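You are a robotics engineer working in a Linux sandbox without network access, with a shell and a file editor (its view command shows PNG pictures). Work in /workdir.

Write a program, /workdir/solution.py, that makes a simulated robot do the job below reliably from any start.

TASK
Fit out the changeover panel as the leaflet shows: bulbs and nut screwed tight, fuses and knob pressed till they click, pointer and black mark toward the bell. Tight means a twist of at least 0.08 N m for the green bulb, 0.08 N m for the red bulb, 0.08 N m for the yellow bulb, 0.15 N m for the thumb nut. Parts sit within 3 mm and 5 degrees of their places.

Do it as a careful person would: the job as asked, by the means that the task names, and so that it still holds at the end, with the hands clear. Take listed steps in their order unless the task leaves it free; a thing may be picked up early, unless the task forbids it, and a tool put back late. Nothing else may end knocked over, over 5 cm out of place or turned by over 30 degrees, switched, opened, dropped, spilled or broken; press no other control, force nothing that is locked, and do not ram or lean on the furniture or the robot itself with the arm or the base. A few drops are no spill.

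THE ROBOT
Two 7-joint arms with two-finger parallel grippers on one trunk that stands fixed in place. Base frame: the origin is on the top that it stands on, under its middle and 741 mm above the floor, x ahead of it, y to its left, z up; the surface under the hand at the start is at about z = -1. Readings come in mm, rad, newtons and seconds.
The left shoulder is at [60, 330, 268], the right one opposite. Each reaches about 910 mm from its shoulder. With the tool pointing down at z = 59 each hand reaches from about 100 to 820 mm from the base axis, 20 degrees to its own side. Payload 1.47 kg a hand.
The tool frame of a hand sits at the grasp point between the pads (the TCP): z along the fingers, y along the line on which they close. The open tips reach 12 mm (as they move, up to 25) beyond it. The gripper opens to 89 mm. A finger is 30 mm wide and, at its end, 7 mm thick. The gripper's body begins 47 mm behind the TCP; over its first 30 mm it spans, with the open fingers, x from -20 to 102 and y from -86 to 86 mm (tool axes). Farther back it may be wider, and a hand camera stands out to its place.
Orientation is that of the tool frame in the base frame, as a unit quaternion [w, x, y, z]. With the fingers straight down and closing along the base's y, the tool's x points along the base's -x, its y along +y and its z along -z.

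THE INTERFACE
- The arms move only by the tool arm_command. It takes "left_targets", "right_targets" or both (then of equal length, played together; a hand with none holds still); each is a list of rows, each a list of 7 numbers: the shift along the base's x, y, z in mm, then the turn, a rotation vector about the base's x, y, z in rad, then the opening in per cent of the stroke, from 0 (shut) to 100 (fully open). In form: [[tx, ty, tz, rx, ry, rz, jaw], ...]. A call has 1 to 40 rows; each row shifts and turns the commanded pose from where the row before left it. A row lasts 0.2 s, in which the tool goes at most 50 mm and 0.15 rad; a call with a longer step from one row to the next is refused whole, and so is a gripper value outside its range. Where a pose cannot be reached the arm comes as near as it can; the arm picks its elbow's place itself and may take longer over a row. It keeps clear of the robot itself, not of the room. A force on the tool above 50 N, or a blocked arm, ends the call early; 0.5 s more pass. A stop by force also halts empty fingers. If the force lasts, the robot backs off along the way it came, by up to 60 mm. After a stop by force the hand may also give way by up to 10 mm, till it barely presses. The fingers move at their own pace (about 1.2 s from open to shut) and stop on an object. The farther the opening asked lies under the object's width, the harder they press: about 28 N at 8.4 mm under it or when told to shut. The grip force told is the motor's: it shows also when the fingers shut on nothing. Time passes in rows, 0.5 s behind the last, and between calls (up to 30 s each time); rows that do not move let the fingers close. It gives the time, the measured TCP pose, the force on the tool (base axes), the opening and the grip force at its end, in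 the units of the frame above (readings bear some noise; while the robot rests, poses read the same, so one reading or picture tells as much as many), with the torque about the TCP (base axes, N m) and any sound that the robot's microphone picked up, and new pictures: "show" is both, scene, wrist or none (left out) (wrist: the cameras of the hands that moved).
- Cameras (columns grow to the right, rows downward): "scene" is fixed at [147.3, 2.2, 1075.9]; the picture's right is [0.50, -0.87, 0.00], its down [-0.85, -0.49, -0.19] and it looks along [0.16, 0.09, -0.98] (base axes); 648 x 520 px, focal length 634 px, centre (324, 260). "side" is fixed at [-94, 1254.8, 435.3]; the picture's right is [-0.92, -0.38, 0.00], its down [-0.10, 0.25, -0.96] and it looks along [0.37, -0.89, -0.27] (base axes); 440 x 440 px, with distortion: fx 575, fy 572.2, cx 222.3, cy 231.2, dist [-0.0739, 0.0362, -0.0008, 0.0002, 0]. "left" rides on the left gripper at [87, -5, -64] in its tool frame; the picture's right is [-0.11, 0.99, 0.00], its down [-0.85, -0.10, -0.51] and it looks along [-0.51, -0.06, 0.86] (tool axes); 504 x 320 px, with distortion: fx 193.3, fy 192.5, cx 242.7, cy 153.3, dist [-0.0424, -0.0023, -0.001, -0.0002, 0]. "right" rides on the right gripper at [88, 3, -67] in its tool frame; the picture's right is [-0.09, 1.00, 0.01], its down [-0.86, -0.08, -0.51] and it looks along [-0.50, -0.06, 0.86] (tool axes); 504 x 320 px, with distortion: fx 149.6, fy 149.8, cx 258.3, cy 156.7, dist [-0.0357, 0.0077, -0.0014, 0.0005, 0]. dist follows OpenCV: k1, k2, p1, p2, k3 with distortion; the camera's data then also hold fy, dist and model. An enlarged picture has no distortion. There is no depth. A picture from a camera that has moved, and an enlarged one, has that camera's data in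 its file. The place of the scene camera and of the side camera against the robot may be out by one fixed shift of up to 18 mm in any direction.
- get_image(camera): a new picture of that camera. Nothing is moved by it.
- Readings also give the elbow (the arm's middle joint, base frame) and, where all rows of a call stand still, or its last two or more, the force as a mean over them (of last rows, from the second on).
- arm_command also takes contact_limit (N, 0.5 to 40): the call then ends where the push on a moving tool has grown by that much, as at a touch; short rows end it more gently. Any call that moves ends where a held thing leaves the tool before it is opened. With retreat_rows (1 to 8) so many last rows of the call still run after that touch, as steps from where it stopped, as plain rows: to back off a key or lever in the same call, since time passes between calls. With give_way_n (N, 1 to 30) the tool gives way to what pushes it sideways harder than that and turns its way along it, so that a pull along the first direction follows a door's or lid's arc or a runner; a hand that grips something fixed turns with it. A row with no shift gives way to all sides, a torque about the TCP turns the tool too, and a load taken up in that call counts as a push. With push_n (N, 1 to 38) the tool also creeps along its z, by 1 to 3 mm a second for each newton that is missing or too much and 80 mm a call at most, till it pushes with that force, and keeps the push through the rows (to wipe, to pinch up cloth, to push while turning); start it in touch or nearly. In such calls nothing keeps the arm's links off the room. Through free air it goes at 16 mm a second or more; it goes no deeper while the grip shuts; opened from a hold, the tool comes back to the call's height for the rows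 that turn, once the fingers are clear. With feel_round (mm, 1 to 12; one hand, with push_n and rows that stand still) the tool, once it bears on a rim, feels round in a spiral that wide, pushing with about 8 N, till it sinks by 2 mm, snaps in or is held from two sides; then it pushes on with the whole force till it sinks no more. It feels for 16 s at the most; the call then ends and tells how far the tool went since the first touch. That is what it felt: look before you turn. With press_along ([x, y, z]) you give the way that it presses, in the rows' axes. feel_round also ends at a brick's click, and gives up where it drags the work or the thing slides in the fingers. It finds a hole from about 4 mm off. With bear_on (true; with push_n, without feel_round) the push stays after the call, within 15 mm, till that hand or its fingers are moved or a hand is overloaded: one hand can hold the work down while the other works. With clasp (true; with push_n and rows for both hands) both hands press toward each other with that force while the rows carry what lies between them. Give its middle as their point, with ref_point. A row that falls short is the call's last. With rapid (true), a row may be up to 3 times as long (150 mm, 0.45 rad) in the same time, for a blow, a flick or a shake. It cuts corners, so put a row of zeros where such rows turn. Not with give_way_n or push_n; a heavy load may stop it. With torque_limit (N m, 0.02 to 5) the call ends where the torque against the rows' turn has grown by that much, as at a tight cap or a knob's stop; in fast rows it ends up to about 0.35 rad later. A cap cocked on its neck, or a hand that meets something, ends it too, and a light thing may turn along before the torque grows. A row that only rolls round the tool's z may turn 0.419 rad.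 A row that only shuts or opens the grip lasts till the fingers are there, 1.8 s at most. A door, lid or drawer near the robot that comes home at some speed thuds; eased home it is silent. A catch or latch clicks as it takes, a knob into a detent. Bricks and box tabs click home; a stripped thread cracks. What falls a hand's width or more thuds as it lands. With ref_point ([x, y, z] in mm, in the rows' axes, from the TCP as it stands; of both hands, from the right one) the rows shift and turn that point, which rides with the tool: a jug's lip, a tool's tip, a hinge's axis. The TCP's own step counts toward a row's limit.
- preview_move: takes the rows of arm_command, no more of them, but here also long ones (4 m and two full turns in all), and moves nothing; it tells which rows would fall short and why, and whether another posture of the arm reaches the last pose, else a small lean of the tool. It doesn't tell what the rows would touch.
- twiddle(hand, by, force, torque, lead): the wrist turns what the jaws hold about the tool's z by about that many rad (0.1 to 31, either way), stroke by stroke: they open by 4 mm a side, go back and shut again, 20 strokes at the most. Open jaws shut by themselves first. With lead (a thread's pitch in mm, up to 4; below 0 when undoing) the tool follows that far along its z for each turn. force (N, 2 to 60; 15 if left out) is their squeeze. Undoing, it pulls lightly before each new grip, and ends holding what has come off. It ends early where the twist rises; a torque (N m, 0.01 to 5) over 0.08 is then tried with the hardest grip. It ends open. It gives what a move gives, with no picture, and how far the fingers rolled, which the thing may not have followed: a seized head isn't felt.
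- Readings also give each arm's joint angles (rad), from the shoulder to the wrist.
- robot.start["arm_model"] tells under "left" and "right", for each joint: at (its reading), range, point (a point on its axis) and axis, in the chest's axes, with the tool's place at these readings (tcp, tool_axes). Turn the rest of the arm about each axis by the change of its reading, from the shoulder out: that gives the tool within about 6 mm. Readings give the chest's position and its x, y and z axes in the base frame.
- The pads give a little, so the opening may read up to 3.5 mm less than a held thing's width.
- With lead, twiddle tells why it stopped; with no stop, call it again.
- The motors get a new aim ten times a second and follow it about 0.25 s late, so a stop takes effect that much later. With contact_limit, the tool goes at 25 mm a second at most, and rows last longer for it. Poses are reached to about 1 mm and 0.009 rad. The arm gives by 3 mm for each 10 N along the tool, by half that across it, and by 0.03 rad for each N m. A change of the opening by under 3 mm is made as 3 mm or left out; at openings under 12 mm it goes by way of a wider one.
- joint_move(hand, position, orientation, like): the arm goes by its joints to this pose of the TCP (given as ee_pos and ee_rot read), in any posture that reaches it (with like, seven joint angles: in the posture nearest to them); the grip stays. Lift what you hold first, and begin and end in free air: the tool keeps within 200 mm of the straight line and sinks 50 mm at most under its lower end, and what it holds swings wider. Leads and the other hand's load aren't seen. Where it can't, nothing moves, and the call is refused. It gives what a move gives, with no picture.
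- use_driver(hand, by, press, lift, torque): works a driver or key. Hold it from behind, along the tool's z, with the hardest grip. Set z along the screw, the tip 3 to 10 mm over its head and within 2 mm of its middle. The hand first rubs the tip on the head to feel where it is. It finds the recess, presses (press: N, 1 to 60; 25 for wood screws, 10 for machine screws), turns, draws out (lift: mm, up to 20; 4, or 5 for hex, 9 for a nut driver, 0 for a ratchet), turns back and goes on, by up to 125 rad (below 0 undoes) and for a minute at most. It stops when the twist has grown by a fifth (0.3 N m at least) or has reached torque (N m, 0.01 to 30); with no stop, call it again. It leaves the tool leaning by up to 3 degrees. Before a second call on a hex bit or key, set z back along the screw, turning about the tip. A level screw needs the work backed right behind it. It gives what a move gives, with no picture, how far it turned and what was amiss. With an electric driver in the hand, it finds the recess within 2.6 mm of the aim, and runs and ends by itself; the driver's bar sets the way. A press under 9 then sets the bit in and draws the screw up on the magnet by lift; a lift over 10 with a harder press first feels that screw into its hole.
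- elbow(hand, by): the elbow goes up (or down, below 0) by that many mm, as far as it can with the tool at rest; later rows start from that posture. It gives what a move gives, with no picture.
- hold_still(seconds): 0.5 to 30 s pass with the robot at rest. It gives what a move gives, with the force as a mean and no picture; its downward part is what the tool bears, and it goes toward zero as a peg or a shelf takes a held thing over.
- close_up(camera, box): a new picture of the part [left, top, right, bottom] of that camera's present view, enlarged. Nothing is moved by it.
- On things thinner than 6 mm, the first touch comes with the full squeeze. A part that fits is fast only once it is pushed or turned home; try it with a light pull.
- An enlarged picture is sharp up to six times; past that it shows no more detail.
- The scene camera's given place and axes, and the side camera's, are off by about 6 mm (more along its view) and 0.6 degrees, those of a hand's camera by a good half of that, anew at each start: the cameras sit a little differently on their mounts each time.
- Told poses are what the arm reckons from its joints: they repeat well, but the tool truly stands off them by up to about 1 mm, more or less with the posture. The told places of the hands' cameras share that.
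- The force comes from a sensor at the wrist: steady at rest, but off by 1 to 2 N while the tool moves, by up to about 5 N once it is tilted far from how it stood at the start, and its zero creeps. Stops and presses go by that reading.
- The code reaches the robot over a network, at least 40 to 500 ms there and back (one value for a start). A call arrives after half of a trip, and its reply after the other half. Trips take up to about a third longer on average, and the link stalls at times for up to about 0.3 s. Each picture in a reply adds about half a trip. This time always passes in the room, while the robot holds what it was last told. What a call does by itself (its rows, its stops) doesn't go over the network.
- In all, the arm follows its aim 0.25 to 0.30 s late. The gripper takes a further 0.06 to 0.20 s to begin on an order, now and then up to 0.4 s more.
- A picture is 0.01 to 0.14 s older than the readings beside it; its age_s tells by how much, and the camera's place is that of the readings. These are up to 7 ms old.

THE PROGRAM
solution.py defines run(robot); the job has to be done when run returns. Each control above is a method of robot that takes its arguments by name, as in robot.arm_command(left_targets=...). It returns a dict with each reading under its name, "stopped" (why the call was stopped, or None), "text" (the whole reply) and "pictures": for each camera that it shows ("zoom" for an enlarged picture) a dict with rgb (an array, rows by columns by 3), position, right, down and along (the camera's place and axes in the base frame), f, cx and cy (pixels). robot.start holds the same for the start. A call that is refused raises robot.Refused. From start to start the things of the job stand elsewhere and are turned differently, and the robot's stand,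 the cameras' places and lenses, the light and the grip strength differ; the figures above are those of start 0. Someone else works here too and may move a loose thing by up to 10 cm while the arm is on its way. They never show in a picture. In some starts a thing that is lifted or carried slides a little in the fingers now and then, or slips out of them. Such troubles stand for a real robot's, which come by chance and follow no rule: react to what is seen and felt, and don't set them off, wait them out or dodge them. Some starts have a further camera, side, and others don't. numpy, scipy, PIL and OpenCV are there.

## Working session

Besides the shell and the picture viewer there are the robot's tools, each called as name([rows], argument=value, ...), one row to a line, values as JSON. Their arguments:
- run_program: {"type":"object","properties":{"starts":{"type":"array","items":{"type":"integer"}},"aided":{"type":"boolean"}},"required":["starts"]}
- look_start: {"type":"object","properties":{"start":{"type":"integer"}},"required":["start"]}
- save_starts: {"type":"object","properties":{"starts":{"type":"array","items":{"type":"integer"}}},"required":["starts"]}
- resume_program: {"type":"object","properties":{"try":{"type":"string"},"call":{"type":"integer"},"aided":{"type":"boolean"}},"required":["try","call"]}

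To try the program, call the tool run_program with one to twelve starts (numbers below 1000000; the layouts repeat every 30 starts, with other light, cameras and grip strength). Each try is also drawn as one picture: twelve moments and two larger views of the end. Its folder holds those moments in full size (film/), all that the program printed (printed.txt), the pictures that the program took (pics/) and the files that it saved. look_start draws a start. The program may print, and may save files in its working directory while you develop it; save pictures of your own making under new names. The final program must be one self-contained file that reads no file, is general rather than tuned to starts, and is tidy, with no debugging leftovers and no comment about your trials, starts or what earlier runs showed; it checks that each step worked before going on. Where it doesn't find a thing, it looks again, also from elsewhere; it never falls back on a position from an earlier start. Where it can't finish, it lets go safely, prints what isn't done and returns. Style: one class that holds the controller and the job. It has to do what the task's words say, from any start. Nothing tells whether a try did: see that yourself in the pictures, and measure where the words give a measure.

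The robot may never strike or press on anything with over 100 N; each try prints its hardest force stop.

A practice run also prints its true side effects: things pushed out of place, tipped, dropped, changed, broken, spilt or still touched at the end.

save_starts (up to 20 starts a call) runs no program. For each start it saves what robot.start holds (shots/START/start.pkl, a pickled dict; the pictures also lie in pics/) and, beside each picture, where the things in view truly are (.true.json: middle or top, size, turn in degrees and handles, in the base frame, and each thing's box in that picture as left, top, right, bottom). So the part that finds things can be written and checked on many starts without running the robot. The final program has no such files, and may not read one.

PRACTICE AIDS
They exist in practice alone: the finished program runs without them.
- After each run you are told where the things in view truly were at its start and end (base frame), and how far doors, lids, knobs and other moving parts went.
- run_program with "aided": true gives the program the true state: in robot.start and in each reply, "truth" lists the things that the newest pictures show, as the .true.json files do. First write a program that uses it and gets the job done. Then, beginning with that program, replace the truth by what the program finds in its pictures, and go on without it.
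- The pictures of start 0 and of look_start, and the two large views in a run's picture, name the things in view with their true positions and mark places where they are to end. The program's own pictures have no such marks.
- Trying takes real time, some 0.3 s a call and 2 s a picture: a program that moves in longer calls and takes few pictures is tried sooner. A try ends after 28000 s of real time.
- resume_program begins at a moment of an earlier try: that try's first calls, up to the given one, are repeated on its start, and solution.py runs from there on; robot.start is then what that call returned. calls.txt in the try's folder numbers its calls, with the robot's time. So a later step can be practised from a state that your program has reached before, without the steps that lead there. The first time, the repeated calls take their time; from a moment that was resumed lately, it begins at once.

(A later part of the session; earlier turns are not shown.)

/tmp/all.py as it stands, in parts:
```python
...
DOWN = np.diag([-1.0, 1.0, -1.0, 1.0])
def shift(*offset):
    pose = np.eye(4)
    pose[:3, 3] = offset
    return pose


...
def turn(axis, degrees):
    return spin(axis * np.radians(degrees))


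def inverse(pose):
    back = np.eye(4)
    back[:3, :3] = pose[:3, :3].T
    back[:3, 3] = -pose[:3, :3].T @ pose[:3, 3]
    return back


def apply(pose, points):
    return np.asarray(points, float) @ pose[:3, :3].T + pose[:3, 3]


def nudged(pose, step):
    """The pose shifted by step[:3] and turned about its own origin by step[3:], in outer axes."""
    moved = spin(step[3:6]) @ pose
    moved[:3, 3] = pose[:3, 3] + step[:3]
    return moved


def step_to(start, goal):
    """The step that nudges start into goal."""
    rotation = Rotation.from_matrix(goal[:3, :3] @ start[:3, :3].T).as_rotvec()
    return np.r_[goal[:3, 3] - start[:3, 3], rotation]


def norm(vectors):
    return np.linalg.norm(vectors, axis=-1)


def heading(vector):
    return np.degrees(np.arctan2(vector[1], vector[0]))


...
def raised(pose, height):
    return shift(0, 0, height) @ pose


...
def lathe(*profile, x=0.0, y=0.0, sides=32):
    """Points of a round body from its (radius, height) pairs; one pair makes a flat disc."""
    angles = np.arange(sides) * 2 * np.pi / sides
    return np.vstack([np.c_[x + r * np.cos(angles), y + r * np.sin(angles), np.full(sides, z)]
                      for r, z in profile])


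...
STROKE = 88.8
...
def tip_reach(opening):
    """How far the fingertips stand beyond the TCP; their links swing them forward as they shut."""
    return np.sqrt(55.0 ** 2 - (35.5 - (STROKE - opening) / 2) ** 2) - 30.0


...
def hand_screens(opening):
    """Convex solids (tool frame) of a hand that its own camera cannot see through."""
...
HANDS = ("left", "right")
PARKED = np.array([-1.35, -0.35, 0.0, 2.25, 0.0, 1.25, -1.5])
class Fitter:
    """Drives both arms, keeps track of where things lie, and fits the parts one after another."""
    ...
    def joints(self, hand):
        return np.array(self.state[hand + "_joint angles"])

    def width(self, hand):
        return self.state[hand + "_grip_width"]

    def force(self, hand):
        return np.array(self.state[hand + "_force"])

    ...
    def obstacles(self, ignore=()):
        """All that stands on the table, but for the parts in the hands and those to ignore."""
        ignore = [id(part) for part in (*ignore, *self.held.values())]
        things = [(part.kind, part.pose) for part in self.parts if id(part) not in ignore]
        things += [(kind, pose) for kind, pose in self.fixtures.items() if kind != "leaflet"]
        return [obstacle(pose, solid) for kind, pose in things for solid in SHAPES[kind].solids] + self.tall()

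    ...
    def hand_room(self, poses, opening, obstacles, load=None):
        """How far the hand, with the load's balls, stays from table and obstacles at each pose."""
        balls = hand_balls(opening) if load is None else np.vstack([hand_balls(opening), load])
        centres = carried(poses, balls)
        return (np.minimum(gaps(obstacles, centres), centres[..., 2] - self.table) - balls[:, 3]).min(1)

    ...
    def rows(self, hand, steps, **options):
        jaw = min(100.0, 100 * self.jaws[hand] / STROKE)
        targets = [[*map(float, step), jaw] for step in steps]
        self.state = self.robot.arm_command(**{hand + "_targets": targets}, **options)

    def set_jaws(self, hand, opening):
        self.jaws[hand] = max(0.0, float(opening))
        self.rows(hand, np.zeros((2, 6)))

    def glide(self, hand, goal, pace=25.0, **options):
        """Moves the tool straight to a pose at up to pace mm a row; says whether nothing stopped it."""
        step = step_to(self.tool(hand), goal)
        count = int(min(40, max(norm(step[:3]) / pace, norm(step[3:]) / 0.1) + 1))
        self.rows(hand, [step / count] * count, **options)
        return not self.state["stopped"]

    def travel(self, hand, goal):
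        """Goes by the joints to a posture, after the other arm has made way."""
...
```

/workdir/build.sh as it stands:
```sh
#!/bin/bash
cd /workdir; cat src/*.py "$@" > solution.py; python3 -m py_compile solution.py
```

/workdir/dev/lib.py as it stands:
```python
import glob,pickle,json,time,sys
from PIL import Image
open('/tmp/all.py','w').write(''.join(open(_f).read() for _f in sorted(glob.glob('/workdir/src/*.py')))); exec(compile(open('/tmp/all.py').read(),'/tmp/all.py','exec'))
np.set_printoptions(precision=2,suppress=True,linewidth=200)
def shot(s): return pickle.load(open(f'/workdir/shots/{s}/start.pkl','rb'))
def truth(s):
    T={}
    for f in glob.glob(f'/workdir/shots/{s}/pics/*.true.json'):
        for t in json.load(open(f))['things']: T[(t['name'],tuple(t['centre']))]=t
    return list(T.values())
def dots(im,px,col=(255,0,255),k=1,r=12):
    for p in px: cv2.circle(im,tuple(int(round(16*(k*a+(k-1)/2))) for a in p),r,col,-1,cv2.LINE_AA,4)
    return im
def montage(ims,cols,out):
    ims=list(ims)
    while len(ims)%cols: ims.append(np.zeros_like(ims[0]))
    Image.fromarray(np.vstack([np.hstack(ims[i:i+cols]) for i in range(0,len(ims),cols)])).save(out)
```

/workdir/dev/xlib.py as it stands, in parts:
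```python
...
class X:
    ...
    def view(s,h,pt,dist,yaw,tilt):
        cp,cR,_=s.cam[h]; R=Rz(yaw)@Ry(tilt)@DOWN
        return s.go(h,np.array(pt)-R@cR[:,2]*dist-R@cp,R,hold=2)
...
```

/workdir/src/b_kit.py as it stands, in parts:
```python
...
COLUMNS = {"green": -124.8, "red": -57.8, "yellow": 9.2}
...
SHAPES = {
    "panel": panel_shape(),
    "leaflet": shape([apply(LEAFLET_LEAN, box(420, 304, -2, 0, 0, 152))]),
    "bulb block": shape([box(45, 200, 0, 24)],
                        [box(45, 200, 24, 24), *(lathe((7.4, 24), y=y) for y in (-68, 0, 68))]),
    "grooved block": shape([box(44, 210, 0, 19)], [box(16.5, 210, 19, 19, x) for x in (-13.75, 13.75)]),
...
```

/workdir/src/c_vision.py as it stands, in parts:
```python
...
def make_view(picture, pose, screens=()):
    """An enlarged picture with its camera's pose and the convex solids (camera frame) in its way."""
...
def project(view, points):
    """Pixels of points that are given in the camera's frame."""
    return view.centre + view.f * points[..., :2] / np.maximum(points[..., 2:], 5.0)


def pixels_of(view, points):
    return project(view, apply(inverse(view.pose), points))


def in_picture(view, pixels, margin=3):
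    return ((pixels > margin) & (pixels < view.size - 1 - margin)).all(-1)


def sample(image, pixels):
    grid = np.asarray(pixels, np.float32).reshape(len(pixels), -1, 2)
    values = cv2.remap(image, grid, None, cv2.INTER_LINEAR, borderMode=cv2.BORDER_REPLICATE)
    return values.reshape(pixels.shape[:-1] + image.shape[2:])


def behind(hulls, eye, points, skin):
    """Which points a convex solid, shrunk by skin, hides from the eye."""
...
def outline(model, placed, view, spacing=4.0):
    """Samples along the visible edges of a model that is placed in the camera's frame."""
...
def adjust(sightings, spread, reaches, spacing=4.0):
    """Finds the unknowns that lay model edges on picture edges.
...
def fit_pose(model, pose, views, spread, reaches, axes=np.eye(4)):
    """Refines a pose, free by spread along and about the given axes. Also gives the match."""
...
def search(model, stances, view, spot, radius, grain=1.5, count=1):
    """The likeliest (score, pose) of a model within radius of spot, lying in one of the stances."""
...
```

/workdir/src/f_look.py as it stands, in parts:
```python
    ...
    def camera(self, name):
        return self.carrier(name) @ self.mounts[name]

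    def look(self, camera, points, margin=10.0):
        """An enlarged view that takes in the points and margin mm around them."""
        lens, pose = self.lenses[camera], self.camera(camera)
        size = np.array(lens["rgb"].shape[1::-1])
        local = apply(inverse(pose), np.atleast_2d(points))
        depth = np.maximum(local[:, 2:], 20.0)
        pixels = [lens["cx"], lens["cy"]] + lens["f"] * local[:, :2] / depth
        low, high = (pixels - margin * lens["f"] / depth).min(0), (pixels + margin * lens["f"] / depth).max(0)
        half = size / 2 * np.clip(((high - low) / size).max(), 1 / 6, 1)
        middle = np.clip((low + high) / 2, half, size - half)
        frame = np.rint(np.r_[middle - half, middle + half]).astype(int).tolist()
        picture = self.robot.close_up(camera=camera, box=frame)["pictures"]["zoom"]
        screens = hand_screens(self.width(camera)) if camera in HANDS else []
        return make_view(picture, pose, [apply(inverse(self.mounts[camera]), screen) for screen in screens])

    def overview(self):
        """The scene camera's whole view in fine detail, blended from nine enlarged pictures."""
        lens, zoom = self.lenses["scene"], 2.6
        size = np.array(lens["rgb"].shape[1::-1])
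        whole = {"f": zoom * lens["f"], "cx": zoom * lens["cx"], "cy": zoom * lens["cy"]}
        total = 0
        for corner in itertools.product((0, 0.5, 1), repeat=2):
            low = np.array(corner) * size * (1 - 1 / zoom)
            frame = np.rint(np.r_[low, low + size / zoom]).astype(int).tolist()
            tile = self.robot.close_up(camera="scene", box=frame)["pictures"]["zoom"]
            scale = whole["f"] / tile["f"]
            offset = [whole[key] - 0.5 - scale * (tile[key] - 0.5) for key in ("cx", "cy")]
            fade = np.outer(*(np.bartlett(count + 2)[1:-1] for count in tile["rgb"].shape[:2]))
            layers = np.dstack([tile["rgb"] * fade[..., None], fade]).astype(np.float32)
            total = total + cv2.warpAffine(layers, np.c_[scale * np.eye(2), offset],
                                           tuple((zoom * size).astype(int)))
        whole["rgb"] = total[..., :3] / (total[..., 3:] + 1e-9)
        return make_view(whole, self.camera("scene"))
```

View /workdir/pics/a.png

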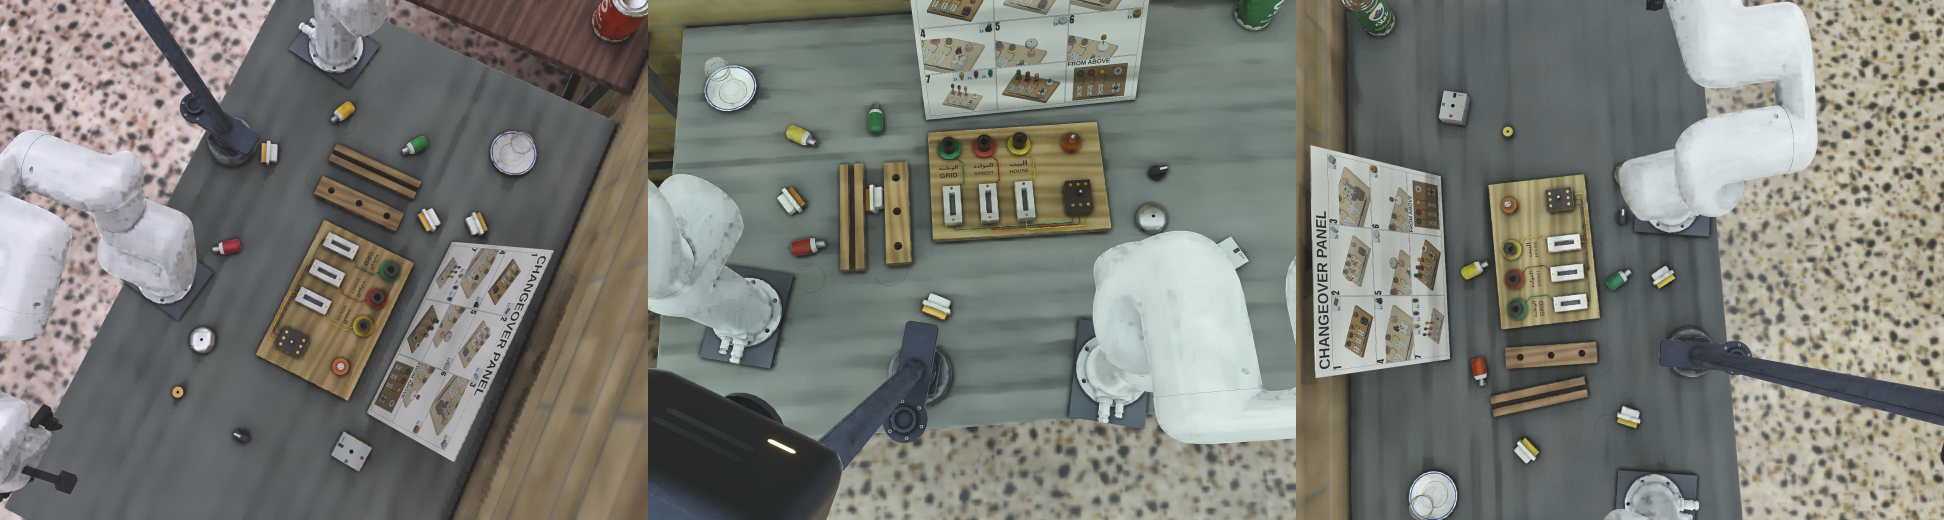

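```bash
cd /workdir; cat >> src/b_kit.py <<'E'
# Points of each part and the colour that shows there; a bulb's glass has the bulb's own colour.
TINTS = {
    "fuse": {"yellow": [(0, -12, 4), (0, 12, 4)], "pale": [(0, -10, 30), (0, 10, 30), (0, 23, 16), (0, -23, 16)]},
    "cover": {"red": [(0, -25, 30)], "green": [(-22, 0, 30)], "yellow": [(22, 0, 30)]},
    "knob": {"pale": [(0, 5, 21.3), (0, 11, 21.3)], "dark": [(0, -5, 21), (0, -11, 21)]},
    "gong": {},
    "nut": {"yellow": [(7, 0, 13), (-7, 0, 13), (0, 7, 13), (0, -7, 13)]},
    "bulb": {None: [(0, 0, 36), (0, 0, 44), (0, 0, 52)]},
}
ON_SIDE = turn(Y, -90)


def lying(kind, attitude, yaws):
    """Poses of a thing that rests on the origin in an attitude, turned by each of yaws degrees."""
    points = apply(attitude, SHAPES[kind].points)
    low, high = points.min(0), points.max(0)
    return [turn(Z, yaw) @ shift(*-(low + high)[:2] / 2, -low[2]) @ attitude for yaw in yaws]


def stances(kind):
    """The poses in which a thing may lie on the table."""
    yaws = [0] if kind in ("gong", "nut") else range(0, 180, 3) if "block" in kind else range(0, 360, 10)
    return lying(kind, ON_SIDE if kind in ("fuse", "bulb") else np.eye(4), yaws)


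def middle_of(kind, pose):
    points = SHAPES[kind].points
    return apply(pose, (points.min(0) + points.max(0)) / 2)

E
cat >> src/c_vision.py <<'E'

def tint_of(rgb):
    """The name of a colour that is given as a multiple of the table's."""
    red, green, blue = rgb
    if red > 1.7 * green and red > 1.5 * blue:
        return "red"
    if green > 1.3 * red and green > 1.1 * blue:
        return "green"
    if min(red, green) > 1.3 * blue:
        return "yellow"
    return "pale" if rgb.mean() > 1.1 else "dark"


def tint_match(kind, colour, pose, view, grey):
    """The share of a part's visible colour points that have their colour in the view."""
    placed = inverse(view.pose) @ pose
    eye, agreed = inverse(placed)[:3, 3], []
    for tint, points in TINTS.get(kind, {}).items():
        for point in np.array(points, float):
            others = [planes for planes in SHAPES[kind].hulls if (planes @ [*point, 1]).max() > 0]
            seen = apply(placed, point[None])
            pixel = project(view, seen)
            if in_picture(view, pixel) & ~behind(others, eye, point[None], 0) & ~behind(view.screens, 0 * X, seen, 0):
                agreed.append(tint_of((sample(view.rgb, pixel)[0] + 4) / (grey + 4)) == (tint or colour))
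    return np.mean(agreed) if agreed else 1.0


def table_grey(view, spot):
    """The table's colour around a spot on it: the median of the duller pixels there."""
    ring = np.vstack([lathe((radius, 0)) for radius in (35, 45, 60, 80)]) + spot
    pixels = np.clip(pixels_of(view, ring), 0, view.size - 1)
    colours = sample(view.rgb, pixels)
    dull = (np.ptp(colours, axis=1) < 0.3 * colours.max(1)) & (colours.mean(1) > 45) & (colours.mean(1) < 165)
    return np.median(colours[dull if dull.any() else slice(None)], axis=0)


def detect(kind, view, spot, radius, count=2):
    """(match, pose) of what looks like the thing, lying on the table within radius of spot."""
    found = []
    grain = 2.5 if "block" in kind else 1.5
    for score, pose in search(SHAPES[kind], stances(kind), view, spot, radius, grain, count):
        if score > 0.2:
            middle = shift(*middle_of(kind, pose))
            for half_turn in (0, 180) if kind in ("cover", "knob") else (0,):
                start = middle @ turn(Z, half_turn) @ inverse(middle) @ pose
                lean = 0.15 if kind == "fuse" else 0.01
                fitted, match = fit_pose(SHAPES[kind], start, [view], [3, 3, 1, lean, lean, 0.15], (3, 2, 1.5, 1, 1))
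                found.append((match, fitted, score))
    return found

E
cat > dev/det.py <<'E'
exec(open('dev/lib.py').read())
KN={'porcelain fuse':'fuse','switch cover':'cover','bell gong':'gong','pointer knob':'knob','thumb nut':'nut','green bulb':'bulb','red bulb':'bulb','yellow bulb':'bulb','bulb block':'bulb block','grooved block':'grooved block'}
for fn in sorted(glob.glob('runs/005*/over.pkl')):
    s=int(fn.split('start')[1].split('/')[0]); o=pickle.load(open(fn,'rb')); v=make_view(o,o['pose']); T=truth(s); t0=time.time()
    tp=[t for t in T if 'panel' in t['name']][0]; tz=tp['foot_top_z'][0]
    c=search(SHAPES['panel'],lying('panel',np.eye(4),range(0,360,3)),v,np.array([340,-40,-5]),330,4,2)
    print(s,[(round(a,2),b[:2,3],heading(b[:,0])) for a,b in c],tp['centre'],tp['yaw'],time.time()-t0)
    P,m=fit_pose(SHAPES['panel'],c[0][1],[v],[20,20,25,.012,.012,.1],(12,8,6,4,3,2,1.5,1)); print(P[:3,3],m,time.time()-t0)
    v.pose=shift(*tp['centre'][:2],tz)@turn(Z,tp['yaw'])@inverse(P)@v.pose
    tl=[t for t in T if 'leaf' in t['name']][0]
    c=max((r for y in range(-300,301,100) for r in search(SHAPES['leaflet'],lying('leaflet',np.eye(4),range(-120,-59,3)),v,np.array([630,y,tz]),80,5)),key=lambda r:r[0])
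    L,m=fit_pose(SHAPES['leaflet'],c[1],[v],[20,20,0,0,0,.1],(15,10,6,4,2)); print('leaf',c[0],apply(L,[0,20,0]),heading(L[:,0]),m,tl['centre'],tl['yaw'],time.time()-t0)
    for kind in set(KN.values()):
        R=[]
        for x in (150,480):
            for y in (-540,-180,180,540):
                R+=detect(kind,v,np.array([x,y,tz]),190,4)
        out=[]
        for m,p,sc in sorted(R,key=lambda r:-r[0])[:7]:
            c=middle_of(kind,p); d=min([norm(c[:2]-t['centre'][:2]) for t in T if KN.get(t['name'])==kind])
            g=table_grey(v,np.r_[c[:2],tz]); tm=max(tint_match(kind,col,p,v,g) for col in COLUMNS)
            out.append(f"{m:.2f}/{sc:.2f}/{tm:.1f} "+(f"d{d:.1f}" if d<10 else f"X{c[:2].round()}"))
        print(kind,' | '.join(out))
    print(time.time()-t0)
E
python3 dev/det.py
```

```text
13 [(np.float32(0.62), array([ 408., -184.]), np.float64(-81.00000000000001)), (np.float32(0.36), array([ 396., -116.]), np.float64(-81.00000000000001))] [410.0, -176.0, 29.0] -82.0 0.8722002506256104
[ 407.34 -181.86  -10.28] 0.9255613077711351 0.9493510723114014
leaf 0.76573735 [ 658.4  -102.98   -3.  ] -83.1710924791847 0.7288230284606606 [659.0, -101.0, 129.0] -83.0 1.4050779342651367
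cover 0.85/0.51/1.0 d2.7 | 0.81/0.51/0.0 d2.7 | 0.56/0.28/0.0 X[ 333. -109.] | 0.56/0.28/0.3 X[ 333. -109.] | 0.53/0.32/0.3 X[316. -52.] | 0.53/0.32/0.0 X[316. -52.] | 0.53/0.38/0.3 X[338. -49.]
fuse 0.89/0.60/1.0 d3.5 | 0.89/0.57/1.0 d3.5 | 0.77/0.60/1.0 d3.1 | 0.77/0.45/0.5 X[337. -53.] | 0.76/0.43/0.5 X[337. -53.] | 0.67/0.47/0.5 X[ 346. -122.] | 0.64/0.44/0.5 X[ 356. -189.]
bulb 0.93/0.58/1.0 d2.7 | 0.93/0.54/1.0 d3.8 | 0.91/0.60/1.0 d4.9 | 0.64/0.30/0.0 X[510. 359.] | 0.57/0.33/0.7 X[359. 247.] | 0.56/0.30/0.0 X[567. 146.] | 0.56/0.30/0.0 X[579. 352.]
grooved block 0.88/0.68/1.0 d3.2 | 0.88/0.69/1.0 d3.2 | 0.60/0.51/1.0 X[312. 103.] | 0.60/0.50/1.0 X[312. 103.] | 0.54/0.32/1.0 X[581. -71.] | 0.53/0.30/1.0 X[ 331. -248.] | 0.50/0.27/1.0 X[ 327. -215.]
knob 0.78/0.40/1.0 d2.6 | 0.62/0.40/0.0 d2.5 | 0.57/0.37/0.0 X[393. 159.] | 0.56/0.34/0.5 X[472. 118.] | 0.55/0.32/0.5 X[222. 105.] | 0.55/0.28/0.0 X[510. 372.] | 0.54/0.37/0.0 X[393. 159.]
bulb block 0.91/0.69/1.0 d2.0 | 0.91/0.67/1.0 d2.0 | 0.66/0.52/1.0 X[304. 127.] | 0.65/0.51/1.0 X[318. 130.] | 0.56/0.51/1.0 X[ 552. -227.] | 0.53/0.41/1.0 X[317. 101.] | 0.53/0.42/1.0 X[317. 101.]
gong 0.79/0.62/1.0 d2.1 | 0.55/0.26/1.0 X[628. 102.] | 0.51/0.30/1.0 X[81. 31.] | 0.50/0.28/1.0 X[ 373. -289.] | 0.49/0.22/1.0 X[ 334. -147.] | 0.49/0.24/1.0 X[ 336. -168.] | 0.46/0.23/1.0 X[327. -78.]
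nut 0.83/0.74/1.0 d3.2 | 0.56/0.26/0.0 X[549. 154.] | 0.55/0.42/0.0 X[465. -36.] | 0.55/0.45/0.0 X[ 468. -107.] | 0.53/0.25/0.0 X[101.  32.] | 0.53/0.26/0.0 X[338. 210.] | 0.50/0.25/0.0 X[564. 144.]
14.952735900878906
16 [(np.float32(0.55), array([ 388., -128.]), np.float64(-78.0)), (np.float32(0.33), array([376., -64.]), np.float64(-78.0))] [387.0, -117.0, 27.0] -77.0 0.8698275089263916
[ 391.48 -129.45   -8.8 ] 0.9039602879296259 0.9538719654083252
leaf 0.38900724 [641.97 -97.36  -5.  ] -74.88256516047889 0.8507617147668768 [640.0, -99.0, 127.0] -75.0 1.486185073852539
cover 0.58/0.28/0.0 X[426.  33.] | 0.58/0.28/0.3 X[426.  33.] | 0.54/0.28/0.7 X[410.  29.] | 0.54/0.28/0.0 X[410.  29.] | 0.52/0.28/0.0 X[321. -91.] | 0.52/0.28/0.0 X[321. -91.] | 0.51/0.35/0.3 X[315.   7.]
fuse 0.97/0.66/1.0 d2.5 | 0.88/0.58/1.0 d2.3 | 0.88/0.59/1.0 d2.3 | 0.77/0.55/1.0 d3.5 | 0.77/0.51/1.0 d3.5 | 0.72/0.43/0.3 X[ 339. -141.] | 0.71/0.43/0.3 X[ 339. -141.]
bulb 0.93/0.55/1.0 d1.7 | 0.88/0.50/1.0 d2.4 | 0.86/0.60/1.0 d1.6 | 0.59/0.39/0.7 X[ 469. -109.] | 0.59/0.35/0.0 X[313. 140.] | 0.58/0.32/0.3 X[453. -42.] | 0.56/0.38/0.7 X[419. 330.]
grooved block 0.93/0.68/1.0 d0.8 | 0.76/0.54/1.0 X[293. 184.] | 0.58/0.50/1.0 X[284.  96.] | 0.56/0.48/1.0 X[289.  97.] | 0.51/0.40/1.0 X[274. 151.] | 0.47/0.39/1.0 X[ 275. -142.] | 0.47/0.39/1.0 X[491. -31.]
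knob 0.83/0.57/1.0 d1.1 | 0.68/0.57/0.2 d1.3 | 0.67/0.34/0.0 X[ 283. -116.] | 0.65/0.34/0.0 X[ 283. -116.] | 0.62/0.38/0.0 X[285. 289.] | 0.61/0.38/0.0 X[285. 289.] | 0.60/0.35/0.0 X[303. 153.]
bulb block 0.95/0.66/1.0 d1.1 | 0.95/0.53/1.0 d1.1 | 0.59/0.37/1.0 X[456. -35.] | 0.56/0.52/1.0 X[258. 175.] | 0.55/0.34/1.0 X[ 485. -160.] | 0.51/0.35/1.0 X[ 512. -119.] | 0.50/0.45/1.0 X[295. 183.]
gong 0.84/0.56/1.0 d1.7 | 0.62/0.42/1.0 X[491. 474.] | 0.50/0.34/1.0 X[ 476. -109.] | 0.50/0.29/1.0 X[445.  25.] | 0.48/0.31/1.0 X[442.  40.] | 0.46/0.41/1.0 X[119.  -9.] | 0.46/0.41/1.0 X[119.  -9.]
nut 0.57/0.33/0.0 X[ 492. -215.] | 0.57/0.26/0.0 X[322. 139.] | 0.55/0.34/0.0 X[322. 139.] | 0.51/0.25/0.5 X[113. -25.] | 0.51/0.38/0.0 X[463. -41.] | 0.50/0.36/0.0 X[439.  25.] | 0.49/0.27/0.0 X[ 447. -374.]
15.179805755615234
6 [(np.float32(0.56), array([ 348., -212.]), np.float64(-81.00000000000001)), (np.float32(0.36), array([ 336., -148.]), np.float64(-81.00000000000001))] [343.0, -205.0, 26.0] -80.0 0.8508172035217285
[ 350.77 -214.43  -15.64] 0.9148913591338386 0.922499418258667
leaf 0.67578465 [ 660.05 -144.6    -5.  ] -81.73329881882242 0.7846044313865582 [660.0, -141.0, 126.0] -81.0 1.4098997116088867
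cover 0.97/0.45/1.0 d3.0 | 0.93/0.45/0.0 d3.0 | 0.59/0.32/0.0 X[643.  27.] | 0.59/0.32/0.0 X[643.  27.] | 0.58/0.34/0.3 X[400. -61.] | 0.58/0.34/0.0 X[400. -61.] | 0.55/0.24/0.0 X[582.  14.]
fuse 0.95/0.57/1.0 d1.6 | 0.89/0.59/1.0 d3.0 | 0.79/0.64/1.0 d4.2 | 0.70/0.44/0.5 X[ 290. -159.] | 0.68/0.46/0.5 X[ 284. -160.] | 0.66/0.33/0.3 X[ 614. -244.] | 0.62/0.46/0.5 X[ 295. -227.]
bulb 0.97/0.58/1.0 d3.3 | 0.92/0.72/1.0 d1.7 | 0.89/0.54/1.0 d2.3 | 0.66/0.42/0.7 X[ 507. -148.] | 0.58/0.29/0.0 X[250. -85.] | 0.57/0.29/0.0 X[556. 370.] | 0.56/0.29/0.0 X[571. 360.]
grooved block 0.88/0.75/1.0 d3.2 | 0.88/0.73/1.0 d3.2 | 0.55/0.48/1.0 X[304.  27.] | 0.55/0.48/1.0 X[313.  28.] | 0.53/0.41/1.0 X[335.  91.] | 0.52/0.30/1.0 X[ 419. -130.] | 0.52/0.40/1.0 X[331.  90.]
knob 0.77/0.40/1.0 d1.1 | 0.66/0.40/0.0 d1.2 | 0.64/0.36/0.0 X[  59. -156.] | 0.60/0.33/0.5 X[ 421. -206.] | 0.60/0.36/0.0 X[  59. -156.] | 0.60/0.33/0.5 X[ 421. -206.] | 0.55/0.28/0.0 X[126. 166.]
bulb block 0.94/0.66/1.0 d1.9 | 0.94/0.68/1.0 d1.9 | 0.62/0.57/1.0 X[323. 115.] | 0.62/0.57/1.0 X[322. 115.] | 0.62/0.32/1.0 X[327. -63.] | 0.58/0.52/1.0 X[313. -19.] | 0.58/0.53/1.0 X[313. -19.]
gong 0.58/0.33/1.0 X[541. 342.] | 0.56/0.23/1.0 X[572. 375.] | 0.48/0.31/1.0 X[ 620. -271.] | 0.48/0.31/1.0 X[ 626. -320.] | 0.48/0.35/1.0 X[345. 234.] | 0.45/0.29/1.0 X[ 424. -203.] | 0.43/0.30/1.0 X[  69. -160.]
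nut 0.88/0.74/1.0 d1.9 | 0.62/0.41/0.2 X[ 431. -312.] | 0.56/0.35/0.0 X[395. -74.] | 0.55/0.37/0.0 X[ 410. -141.] | 0.52/0.26/0.0 X[473.  55.] | 0.51/0.28/0.0 X[117. 142.] | 0.49/0.42/0.0 X[ 423. -209.]
15.786723852157593
```

```bash
cd /workdir; python3 - <<'E'
s=open('src/c_vision.py').read()
a=s.index("def detect(")
s=s[:a]+'''def detect(kind, view, spot, radius, count=3):
    """What looks like the thing, lying within radius of spot: each with pose, colour and worth."""
    found = []
    grain = 2.5 if "block" in kind else 1.5
    lean = 0.15 if kind == "fuse" else 0.01
    for score, pose in search(SHAPES[kind], stances(kind), view, spot, radius, grain, count):
        if score < 0.22:
            break
        middle = shift(*middle_of(kind, pose))
        grey = table_grey(view, np.r_[middle[:2, 3], spot[2]])
        for half_turn in (0, 180) if kind in ("cover", "knob") else (0,):
            start = middle @ turn(Z, half_turn) @ inverse(middle) @ pose
            fitted, match = fit_pose(SHAPES[kind], start, [view], [3, 3, 0.5, lean, lean, 0.15], (3, 2, 1.5, 1, 1))
            for colour in COLUMNS if kind == "bulb" else (None,):
                worth = match + score + tint_match(kind, colour, fitted, view, grey) - 1
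                found.append(SimpleNamespace(kind=kind, colour=colour, pose=fitted, worth=worth))
    return sorted(found, key=lambda thing: -thing.worth)

'''
open('src/c_vision.py','w').write(s)
s=open('src/f_look.py').read()
s=s.replace('''    def overview(self):
        """The scene camera's whole view in fine detail, blended from nine enlarged pictures."""
        lens, zoom = self.lenses["scene"], 2.6''','''    def overview(self, camera):
        """A camera's whole view in fine detail, blended from nine enlarged pictures."""
        lens, zoom = self.lenses[camera], 2.6''').replace('close_up(camera="scene", box','close_up(camera=camera, box').replace('return make_view(whole, self.camera("scene"))','return make_view(whole, self.camera(camera), self.screens(camera))')
s=s.replace('''        screens = hand_screens(self.width(camera)) if camera in HANDS else []
        return make_view(picture, pose, [apply(inverse(self.mounts[camera]), screen) for screen in screens])
''','''        return make_view(picture, pose, self.screens(camera))
''')
s=s.replace('''    def look(self''','''    def screens(self, camera):
        solids = hand_screens(self.width(camera)) if camera in HANDS else []
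        return [apply(inverse(self.mounts[camera]), solid) for solid in solids]

    def look(self''')
s+='''    def viewpoints(self, hand, target, distance, tilts):
        """Tool poses from which the hand's camera faces the target, with their postures and costs."""
        mount = self.mounts[hand]
        aim = shift(*-(mount[:3, 3] + distance * mount[:3, 2]))
        poses = np.array([shift(*target) @ turn(Z, yaw) @ turn(Y, tilt) @ DOWN @ aim
                          for tilt in tilts for yaw in range(0, 360, 20)])
        postures, costs = self.postures(hand, poses, STROKE)
        return poses, postures, np.where(self.hand_room(poses, STROKE, self.obstacles()) > 30, costs, np.inf)

    def find_panel(self, view):
        """Seeks the panel all over the table's middle; gives its pose, or None."""
        spot = np.array([340, -40, self.table])
        for _, pose in search(SHAPES["panel"], lying("panel", np.eye(4), range(0, 360, 3)), view, spot, 380, 4, 3):
            pose, match = fit_pose(SHAPES["panel"], pose, [view], [20, 20, 25, 0.012, 0.012, 0.1],
                                   (12, 8, 6, 4, 3, 2, 1.5, 1))
            if match > 0.62:
                return pose
        return None

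    def find_leaflet(self, view):
        poses = lying("leaflet", np.eye(4), range(-130, -49, 3))
        found = [hit for x in (580, 680) for y in range(-400, 401, 100)
                 for hit in search(SHAPES["leaflet"], poses, view, np.array([x, y, self.table]), 70, 5)]
        score, pose = max(found, key=lambda hit: hit[0])
        pose, match = fit_pose(SHAPES["leaflet"], pose, [view], [20, 20, 0, 0, 0, 0.1], (15, 10, 6, 4))
        LOG("leaflet", score, match, pose[:3, 3], heading(pose[:, 0]))
        if score > 0.2:
            self.fixtures["leaflet"] = pose

    def calibrate(self, scene):
        """Finds the panel, the table's height and how the three cameras truly sit, from views of the panel."""
        model, seen = SHAPES["panel"], self.fixtures["panel"]
        shots = []
        for hand in HANDS:
            target = middle_of("panel", self.fixtures["panel"])
            poses, postures, costs = self.viewpoints(hand, target, 270, (-5, 35))
            novelty = np.full(len(poses), 1.6)
            for _ in range(4):
                choice = np.argmax(3 * novelty - costs - 0.1 * norm(postures - self.joints(hand)))
                novelty = np.minimum(novelty, [norm(step_to(pose, poses[choice])[3:]) for pose in poses])
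                self.travel(hand, postures[choice])
                view = self.look(hand, target, 105)
                panel, match = fit_pose(model, self.fixtures["panel"], [view], [20, 20, 20, 0.01, 0.01, 0.03],
                                        (16, 16, 12, 12, 8, 6, 4, 3, 2, 1.5, 1))
                LOG("calib", hand, match, panel[:3, 3], costs[choice])
                if match > 0.6:
                    self.fixtures["panel"] = panel
                    shots.append((hand, self.tool(hand), view))
        if any(sum(shot[0] == hand for shot in shots) < 2 for hand in HANDS):
            raise RuntimeError("the hands' cameras do not find the panel")
        panel = self.fixtures["panel"]
        panel = shift(*panel[:3, 3]) @ turn(Z, heading(panel[:, 0]))

        def unpack(steps):
            steps = steps.reshape(-1, 6)
            mounts = {hand: nudged(self.mounts[hand], step) for hand, step in zip(HANDS, steps[1:])}
            return nudged(panel, steps[0]), mounts, steps[3:]

        def sightings(steps):
            pose, mounts, play = unpack(steps)
            return [(model, inverse(nudged(tool, step) @ mounts[hand]) @ pose, view)
                    for (hand, tool, view), step in zip(shots, play)]

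        spread = [8, 8, 8, 0, 0, 0.02] + ([4] * 3 + [0.008] * 3) * 2 + ([0.3] * 3 + [0.001] * 3) * len(shots)
        steps, matches = adjust(sightings, spread, (8, 6, 4, 3, 2, 1.5, 1, 1, 0.7))
        LOG("calibrated", steps.reshape(-1, 6) * [1, 1, 1, 1e3, 1e3, 1e3], np.array(matches))
        self.fixtures["panel"], mounts, _ = unpack(steps)
        self.table = self.fixtures["panel"][2, 3]
        self.mounts.update(mounts, scene=self.fixtures["panel"] @ inverse(seen) @ scene.pose)
        scene.pose = self.mounts["scene"]

'''
open('src/f_look.py','w').write(s)
E
cat > dev/dbg.py <<'E'

import pickle,time,traceback
from PIL import Image
np.set_printoptions(precision=2,suppress=True,linewidth=220)
_LOG=open('log.txt','w'); _F=[None]
def LOG(*a):
    t=_F[0].state['time'] if _F[0] else 0
    print(f'[{t:.0f} c{_N[0]}]',*[f'{x:.2f}' if isinstance(x,(float,np.floating)) else x for x in a],file=_LOG,flush=True)
_N=[0]
def extra(r): return [l for l in r['text'].split('\n') if not l.startswith(('left_','right_','chest','time')) and 'joints allow' not in l]
class Spy:
    def __init__(s,r): s._r=r; s.start=r.start; s.Refused=r.Refused
    def __getattr__(s,n):
        fn=getattr(s._r,n)
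        def call(**k):
            _N[0]+=1
            try: r=fn(**k)
            except s.Refused as e: LOG('REFUSED',n,str(e)[:300]); raise
            if n not in('close_up','get_image','preview_move'):
                h=k.get('hand') or ('left' if 'left_targets' in k else 'right')
                o={a:b for a,b in k.items() if a not in('hand','left_targets','right_targets','position','orientation','like','press_along')}
                if extra(r) or o: LOG('   >',n,h,o,r[h+'_ee_pos'],'F',r[h+'_force'],'T',r[h+'_ft_torque'],'w',r[h+'_grip_width'],r[h+'_finger_force'],extra(r))
            return r
        return call
def tpose(t):
    k={'porcelain fuse':'fuse','switch cover':'cover','bell gong':'gong','pointer knob':'knob','thumb nut':'nut','changeover panel':'panel'}.get(t['name'],'bulb' if t['name'].endswith('bulb') else t['name'])
    return k,np.array(t['centre'])
def DRAW(name,view,*things):
    im=cv2.resize(view.rgb.astype(np.uint8),None,fx=1.5,fy=1.5,interpolation=cv2.INTER_CUBIC)
    for kind,pose in things:
        for p in outline(SHAPES[kind],inverse(view.pose)@pose,view,5).pixels: cv2.circle(im,tuple(int(round(16*(1.5*a+.25))) for a in p),10,(255,0,255),-1,cv2.LINE_AA,4)
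    Image.fromarray(im).save(f'v{_N[0]:04d}_{name}.jpg',quality=90)
E
cat > dev/e2.py <<'E'
def run(robot):
    f=Fitter(Spy(robot)); _F[0]=f; t0=time.time()
    for h in HANDS: f.travel(h,PARKED)
    v=f.overview('scene'); f.fixtures['panel']=f.find_panel(v); f.find_leaflet(v)
    f.calibrate(v); f.find_leaflet(v)
    LOG(f.fixtures['panel'][:3,3],heading(f.fixtures['panel'][:,0]),time.time()-t0)
    pickle.dump((f.fixtures,f.mounts,f.table),open('cal.pkl','wb'))
    h='right'
    # touch the board: height check, and whether rows start from the measured or the commanded pose
    P=f.fixtures['panel']; pose=P@shift(60,10,22+tip_reach(0)+10)@turn(Z,90)@DOWN
    q,c=f.postures(h,pose[None],0,70); f.travel(h,q[0]); f.set_jaws(h,0); f.glide(h,pose); LOG(step_to(pose,f.tool(h))*[1,1,1,1e3,1e3,1e3])
    f.rows(h,np.zeros((2,6))); LOG(step_to(pose,f.tool(h))*[1,1,1,1e3,1e3,1e3])
    for pace in (4,1):
        f.glide(h,raised(pose,-15),pace,contact_limit=3); LOG('touch',f.tool(h)[2,3]-pose[2,3],f.force(h))
        f.rows(h,np.zeros((2,6))); LOG('hold',f.tool(h)[2,3]-pose[2,3],f.force(h))
        for dz in (-1,-1,-1,1,1,1,1,1):
            f.rows(h,[[0,0,dz,0,0,0],[0]*6,[0]*6]); LOG(dz,f.tool(h)[2,3]-pose[2,3],f.force(h))
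        f.glide(h,pose); LOG(step_to(pose,f.tool(h))*[1,1,1,1e3,1e3,1e3])
E
./build.sh dev/dbg.py dev/e2.py; echo 'def LOG(*a): print(*a)' >> dev/lib.py
```

```text
(no output)
```

run_program(starts=[0])

```text
start 0: the program ran to its end; ended at 83 s after 54 calls; force stops 0; side effects: none; picture: runs/006_start0/film.png
truly, at the start (base frame, mm): changeover panel middle [299.0, 65.0, 32.0], turned -85.0 degrees; switch cover middle [336.0, -282.0, 14.0], turned -85.0 degrees; bell gong middle [373.0, -163.0, 9.0], turned -20.0 degrees; green bulb middle [171.0, 485.0, 13.0], turned 104.0 degrees; red bulb middle [458.0, 123.0, 13.0], turned 81.0 degrees; yellow bulb middle [470.0, 228.0, 13.0], turned -108.0 degrees; porcelain fuse middle [287.0, 487.0, 10.0], turned -21.0 degrees; porcelain fuse middle [455.0, 320.0, 10.0], turned -84.0 degrees; porcelain fuse middle [485.0, 424.0, 10.0], turned 40.0 degrees; pointer knob middle [160.0, -250.0, 10.0], turned 38.0 degrees; thumb nut middle [434.0, -318.0, 6.0], turned -46.0 degrees; bulb block middle [275.0, 310.0, 11.0], turned -82.0 degrees; grooved block middle [242.0, 382.0, 9.0], turned -82.0 degrees; leaflet middle [624.0, 162.0, 132.0], turned -87.0 degrees; istikan tea glass middle [571.0, 607.0, 44.0], turned -29.0 degrees
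truly, at the end (base frame, mm): changeover panel middle [299.0, 65.0, 32.0], turned -85.0 degrees; switch cover middle [336.0, -282.0, 14.0], turned -85.0 degrees; bell gong middle [373.0, -163.0, 9.0], turned -20.0 degrees; green bulb middle [171.0, 485.0, 13.0], turned 104.0 degrees; red bulb middle [458.0, 123.0, 13.0], turned 81.0 degrees; yellow bulb middle [470.0, 228.0, 13.0], turned -108.0 degrees; porcelain fuse middle [287.0, 487.0, 10.0], turned -21.0 degrees; porcelain fuse middle [455.0, 320.0, 10.0], turned -84.0 degrees; porcelain fuse middle [485.0, 424.0, 10.0], turned 40.0 degrees; pointer knob middle [160.0, -250.0, 10.0], turned 38.0 degrees; thumb nut middle [434.0, -318.0, 6.0], turned -46.0 degrees; bulb block middle [275.0, 310.0, 11.0], turned -82.0 degrees; leaflet middle [624.0, 162.0, 132.0], turned -87.0 degrees; grooved block middle [242.0, 382.0, 9.0], turned -82.0 degrees
```

```bash
cd /workdir; cat $(ls -d runs/*|tail -1)/log.txt
```

```text
[6 c11] leaflet 0.53 0.65 [597.69 167.8    1.  ] -87.90
[14 c13] calib left 0.89 [298.02  63.16  -3.48] 0.13
[17 c15] calib left 0.90 [299.75  63.84  -3.77] 0.13
[19 c17] calib left 0.90 [299.89  66.04  -3.77] 0.33
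[26 c19] calib left 0.90 [296.17  64.59  -2.67] 0.22
[33 c22] calib right 0.91 [295.27  65.4    1.58] 0.12
[36 c24] calib right 0.90 [299.5   68.12   1.46] 0.12
[39 c26] calib right 0.90 [301.95  63.45   1.85] 0.14
[45 c28] calib right 0.88 [299.51  62.76   3.27] 0.33
[45 c28] calibrated [[-0.72  2.02 -4.17  0.    0.    7.27]
 [ 0.38 -3.12 -2.12 -8.17 -5.6   1.07]
 [-3.92  1.68  2.19  2.27  5.16 -6.69]
 [-0.04  0.24 -0.06  1.26  1.09 -1.32]
 [ 0.13  0.12 -0.01  0.45 -0.38  0.51]
 [-0.25 -0.12  0.02  0.48  1.57  0.7 ]
 [-0.12  0.3   0.09  0.71 -0.12 -0.36]
 [ 0.02 -0.21  0.1  -0.14 -0.03 -0.1 ]
 [ 0.2  -0.1   0.19  0.53 -0.18  0.07]
 [ 0.03 -0.14 -0.15 -0.65  0.22 -0.25]
 [ 0.04 -0.08 -0.18  0.54 -0.5   0.41]] [0.88 0.9  0.91 0.91 0.91 0.9  0.9  0.89]
[45 c28] leaflet 0.50 0.65 [604.51 161.44   0.1 ] -87.40
[45 c28] [298.79  64.78  -0.9 ] -84.69 53.34
[54 c31] [-0.2   0.04 -0.18 -0.28  5.99  1.36]
[55 c32] [-0.2  -0.06  0.32  1.81  4.09  1.36]
[55 c33]    > arm_command right {'contact_limit': 3} [314.6, 6.5, 45.3] F [0.3, -0.1, 1.2] T [0.04, 0.03, 0.0] w 0.00 22.90 ["stopped in row 4 (right hand): the force on the tool changed by as much as was asked; the commanded pose now lies on the row's line, as far along as the tool got"]
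[56 c33] touch -10.08 [ 0.3 -0.1  1.2]
[57 c34] hold -10.08 [ 0.2 -0.2  0.6]
[58 c35] -1 -10.08 [-0.6 -1.3  2.9]
[60 c36] -1 -10.08 [-1.2 -1.9  5.5]
[61 c37] -1 -10.08 [-2.2 -3.2  7.7]
[62 c38] 1 -10.08 [-1.3 -1.8  5.3]
[63 c39] 1 -10.08 [-0.5 -1.   3.2]
[65 c40] 1 -10.08 [0.3 0.  0.8]
[66 c41] 1 -8.88 [ 0.1 -0.2  0.5]
[67 c42] 1 -7.78 [ 0.4 -0.3  0.5]
[68 c43] [ 0.4  -0.06  0.62  2.18 -3.9  -4.63]
[68 c44]    > arm_command right {'contact_limit': 3} [313.9, 6.2, 45.3] F [0.1, -0.4, 1.1] T [-0.01, 0.06, 0.01] w 0.00 22.50 ["stopped in row 13 (right hand): the force on the tool changed by as much as was asked; the commanded pose now lies on the row's line, as far along as the tool got"]
[71 c44] touch -10.08 [ 0.1 -0.4  1.1]
[72 c45] hold -10.08 [ 0.4 -0.1  0.2]
[73 c46] -1 -10.08 [-0.5 -1.   2.9]
[74 c47] -1 -10.08 [-1.4 -2.1  6.2]
[76 c48] -1 -10.08 [-1.8 -3.   8.1]
[77 c49] 1 -10.08 [ 0.2 -1.   4.3]
[78 c50] 1 -10.08 [1.5 0.5 2.6]
[79 c51] 1 -9.98 [-0.1 -0.4  0. ]
[81 c52] 1 -9.08 [ 0.1 -0.1  0.3]
[82 c53] 1 -8.08 [ 0.3 -0.1  0. ]
[83 c54] [-0.    0.34  0.62  0.09 -2.    5.35]
```

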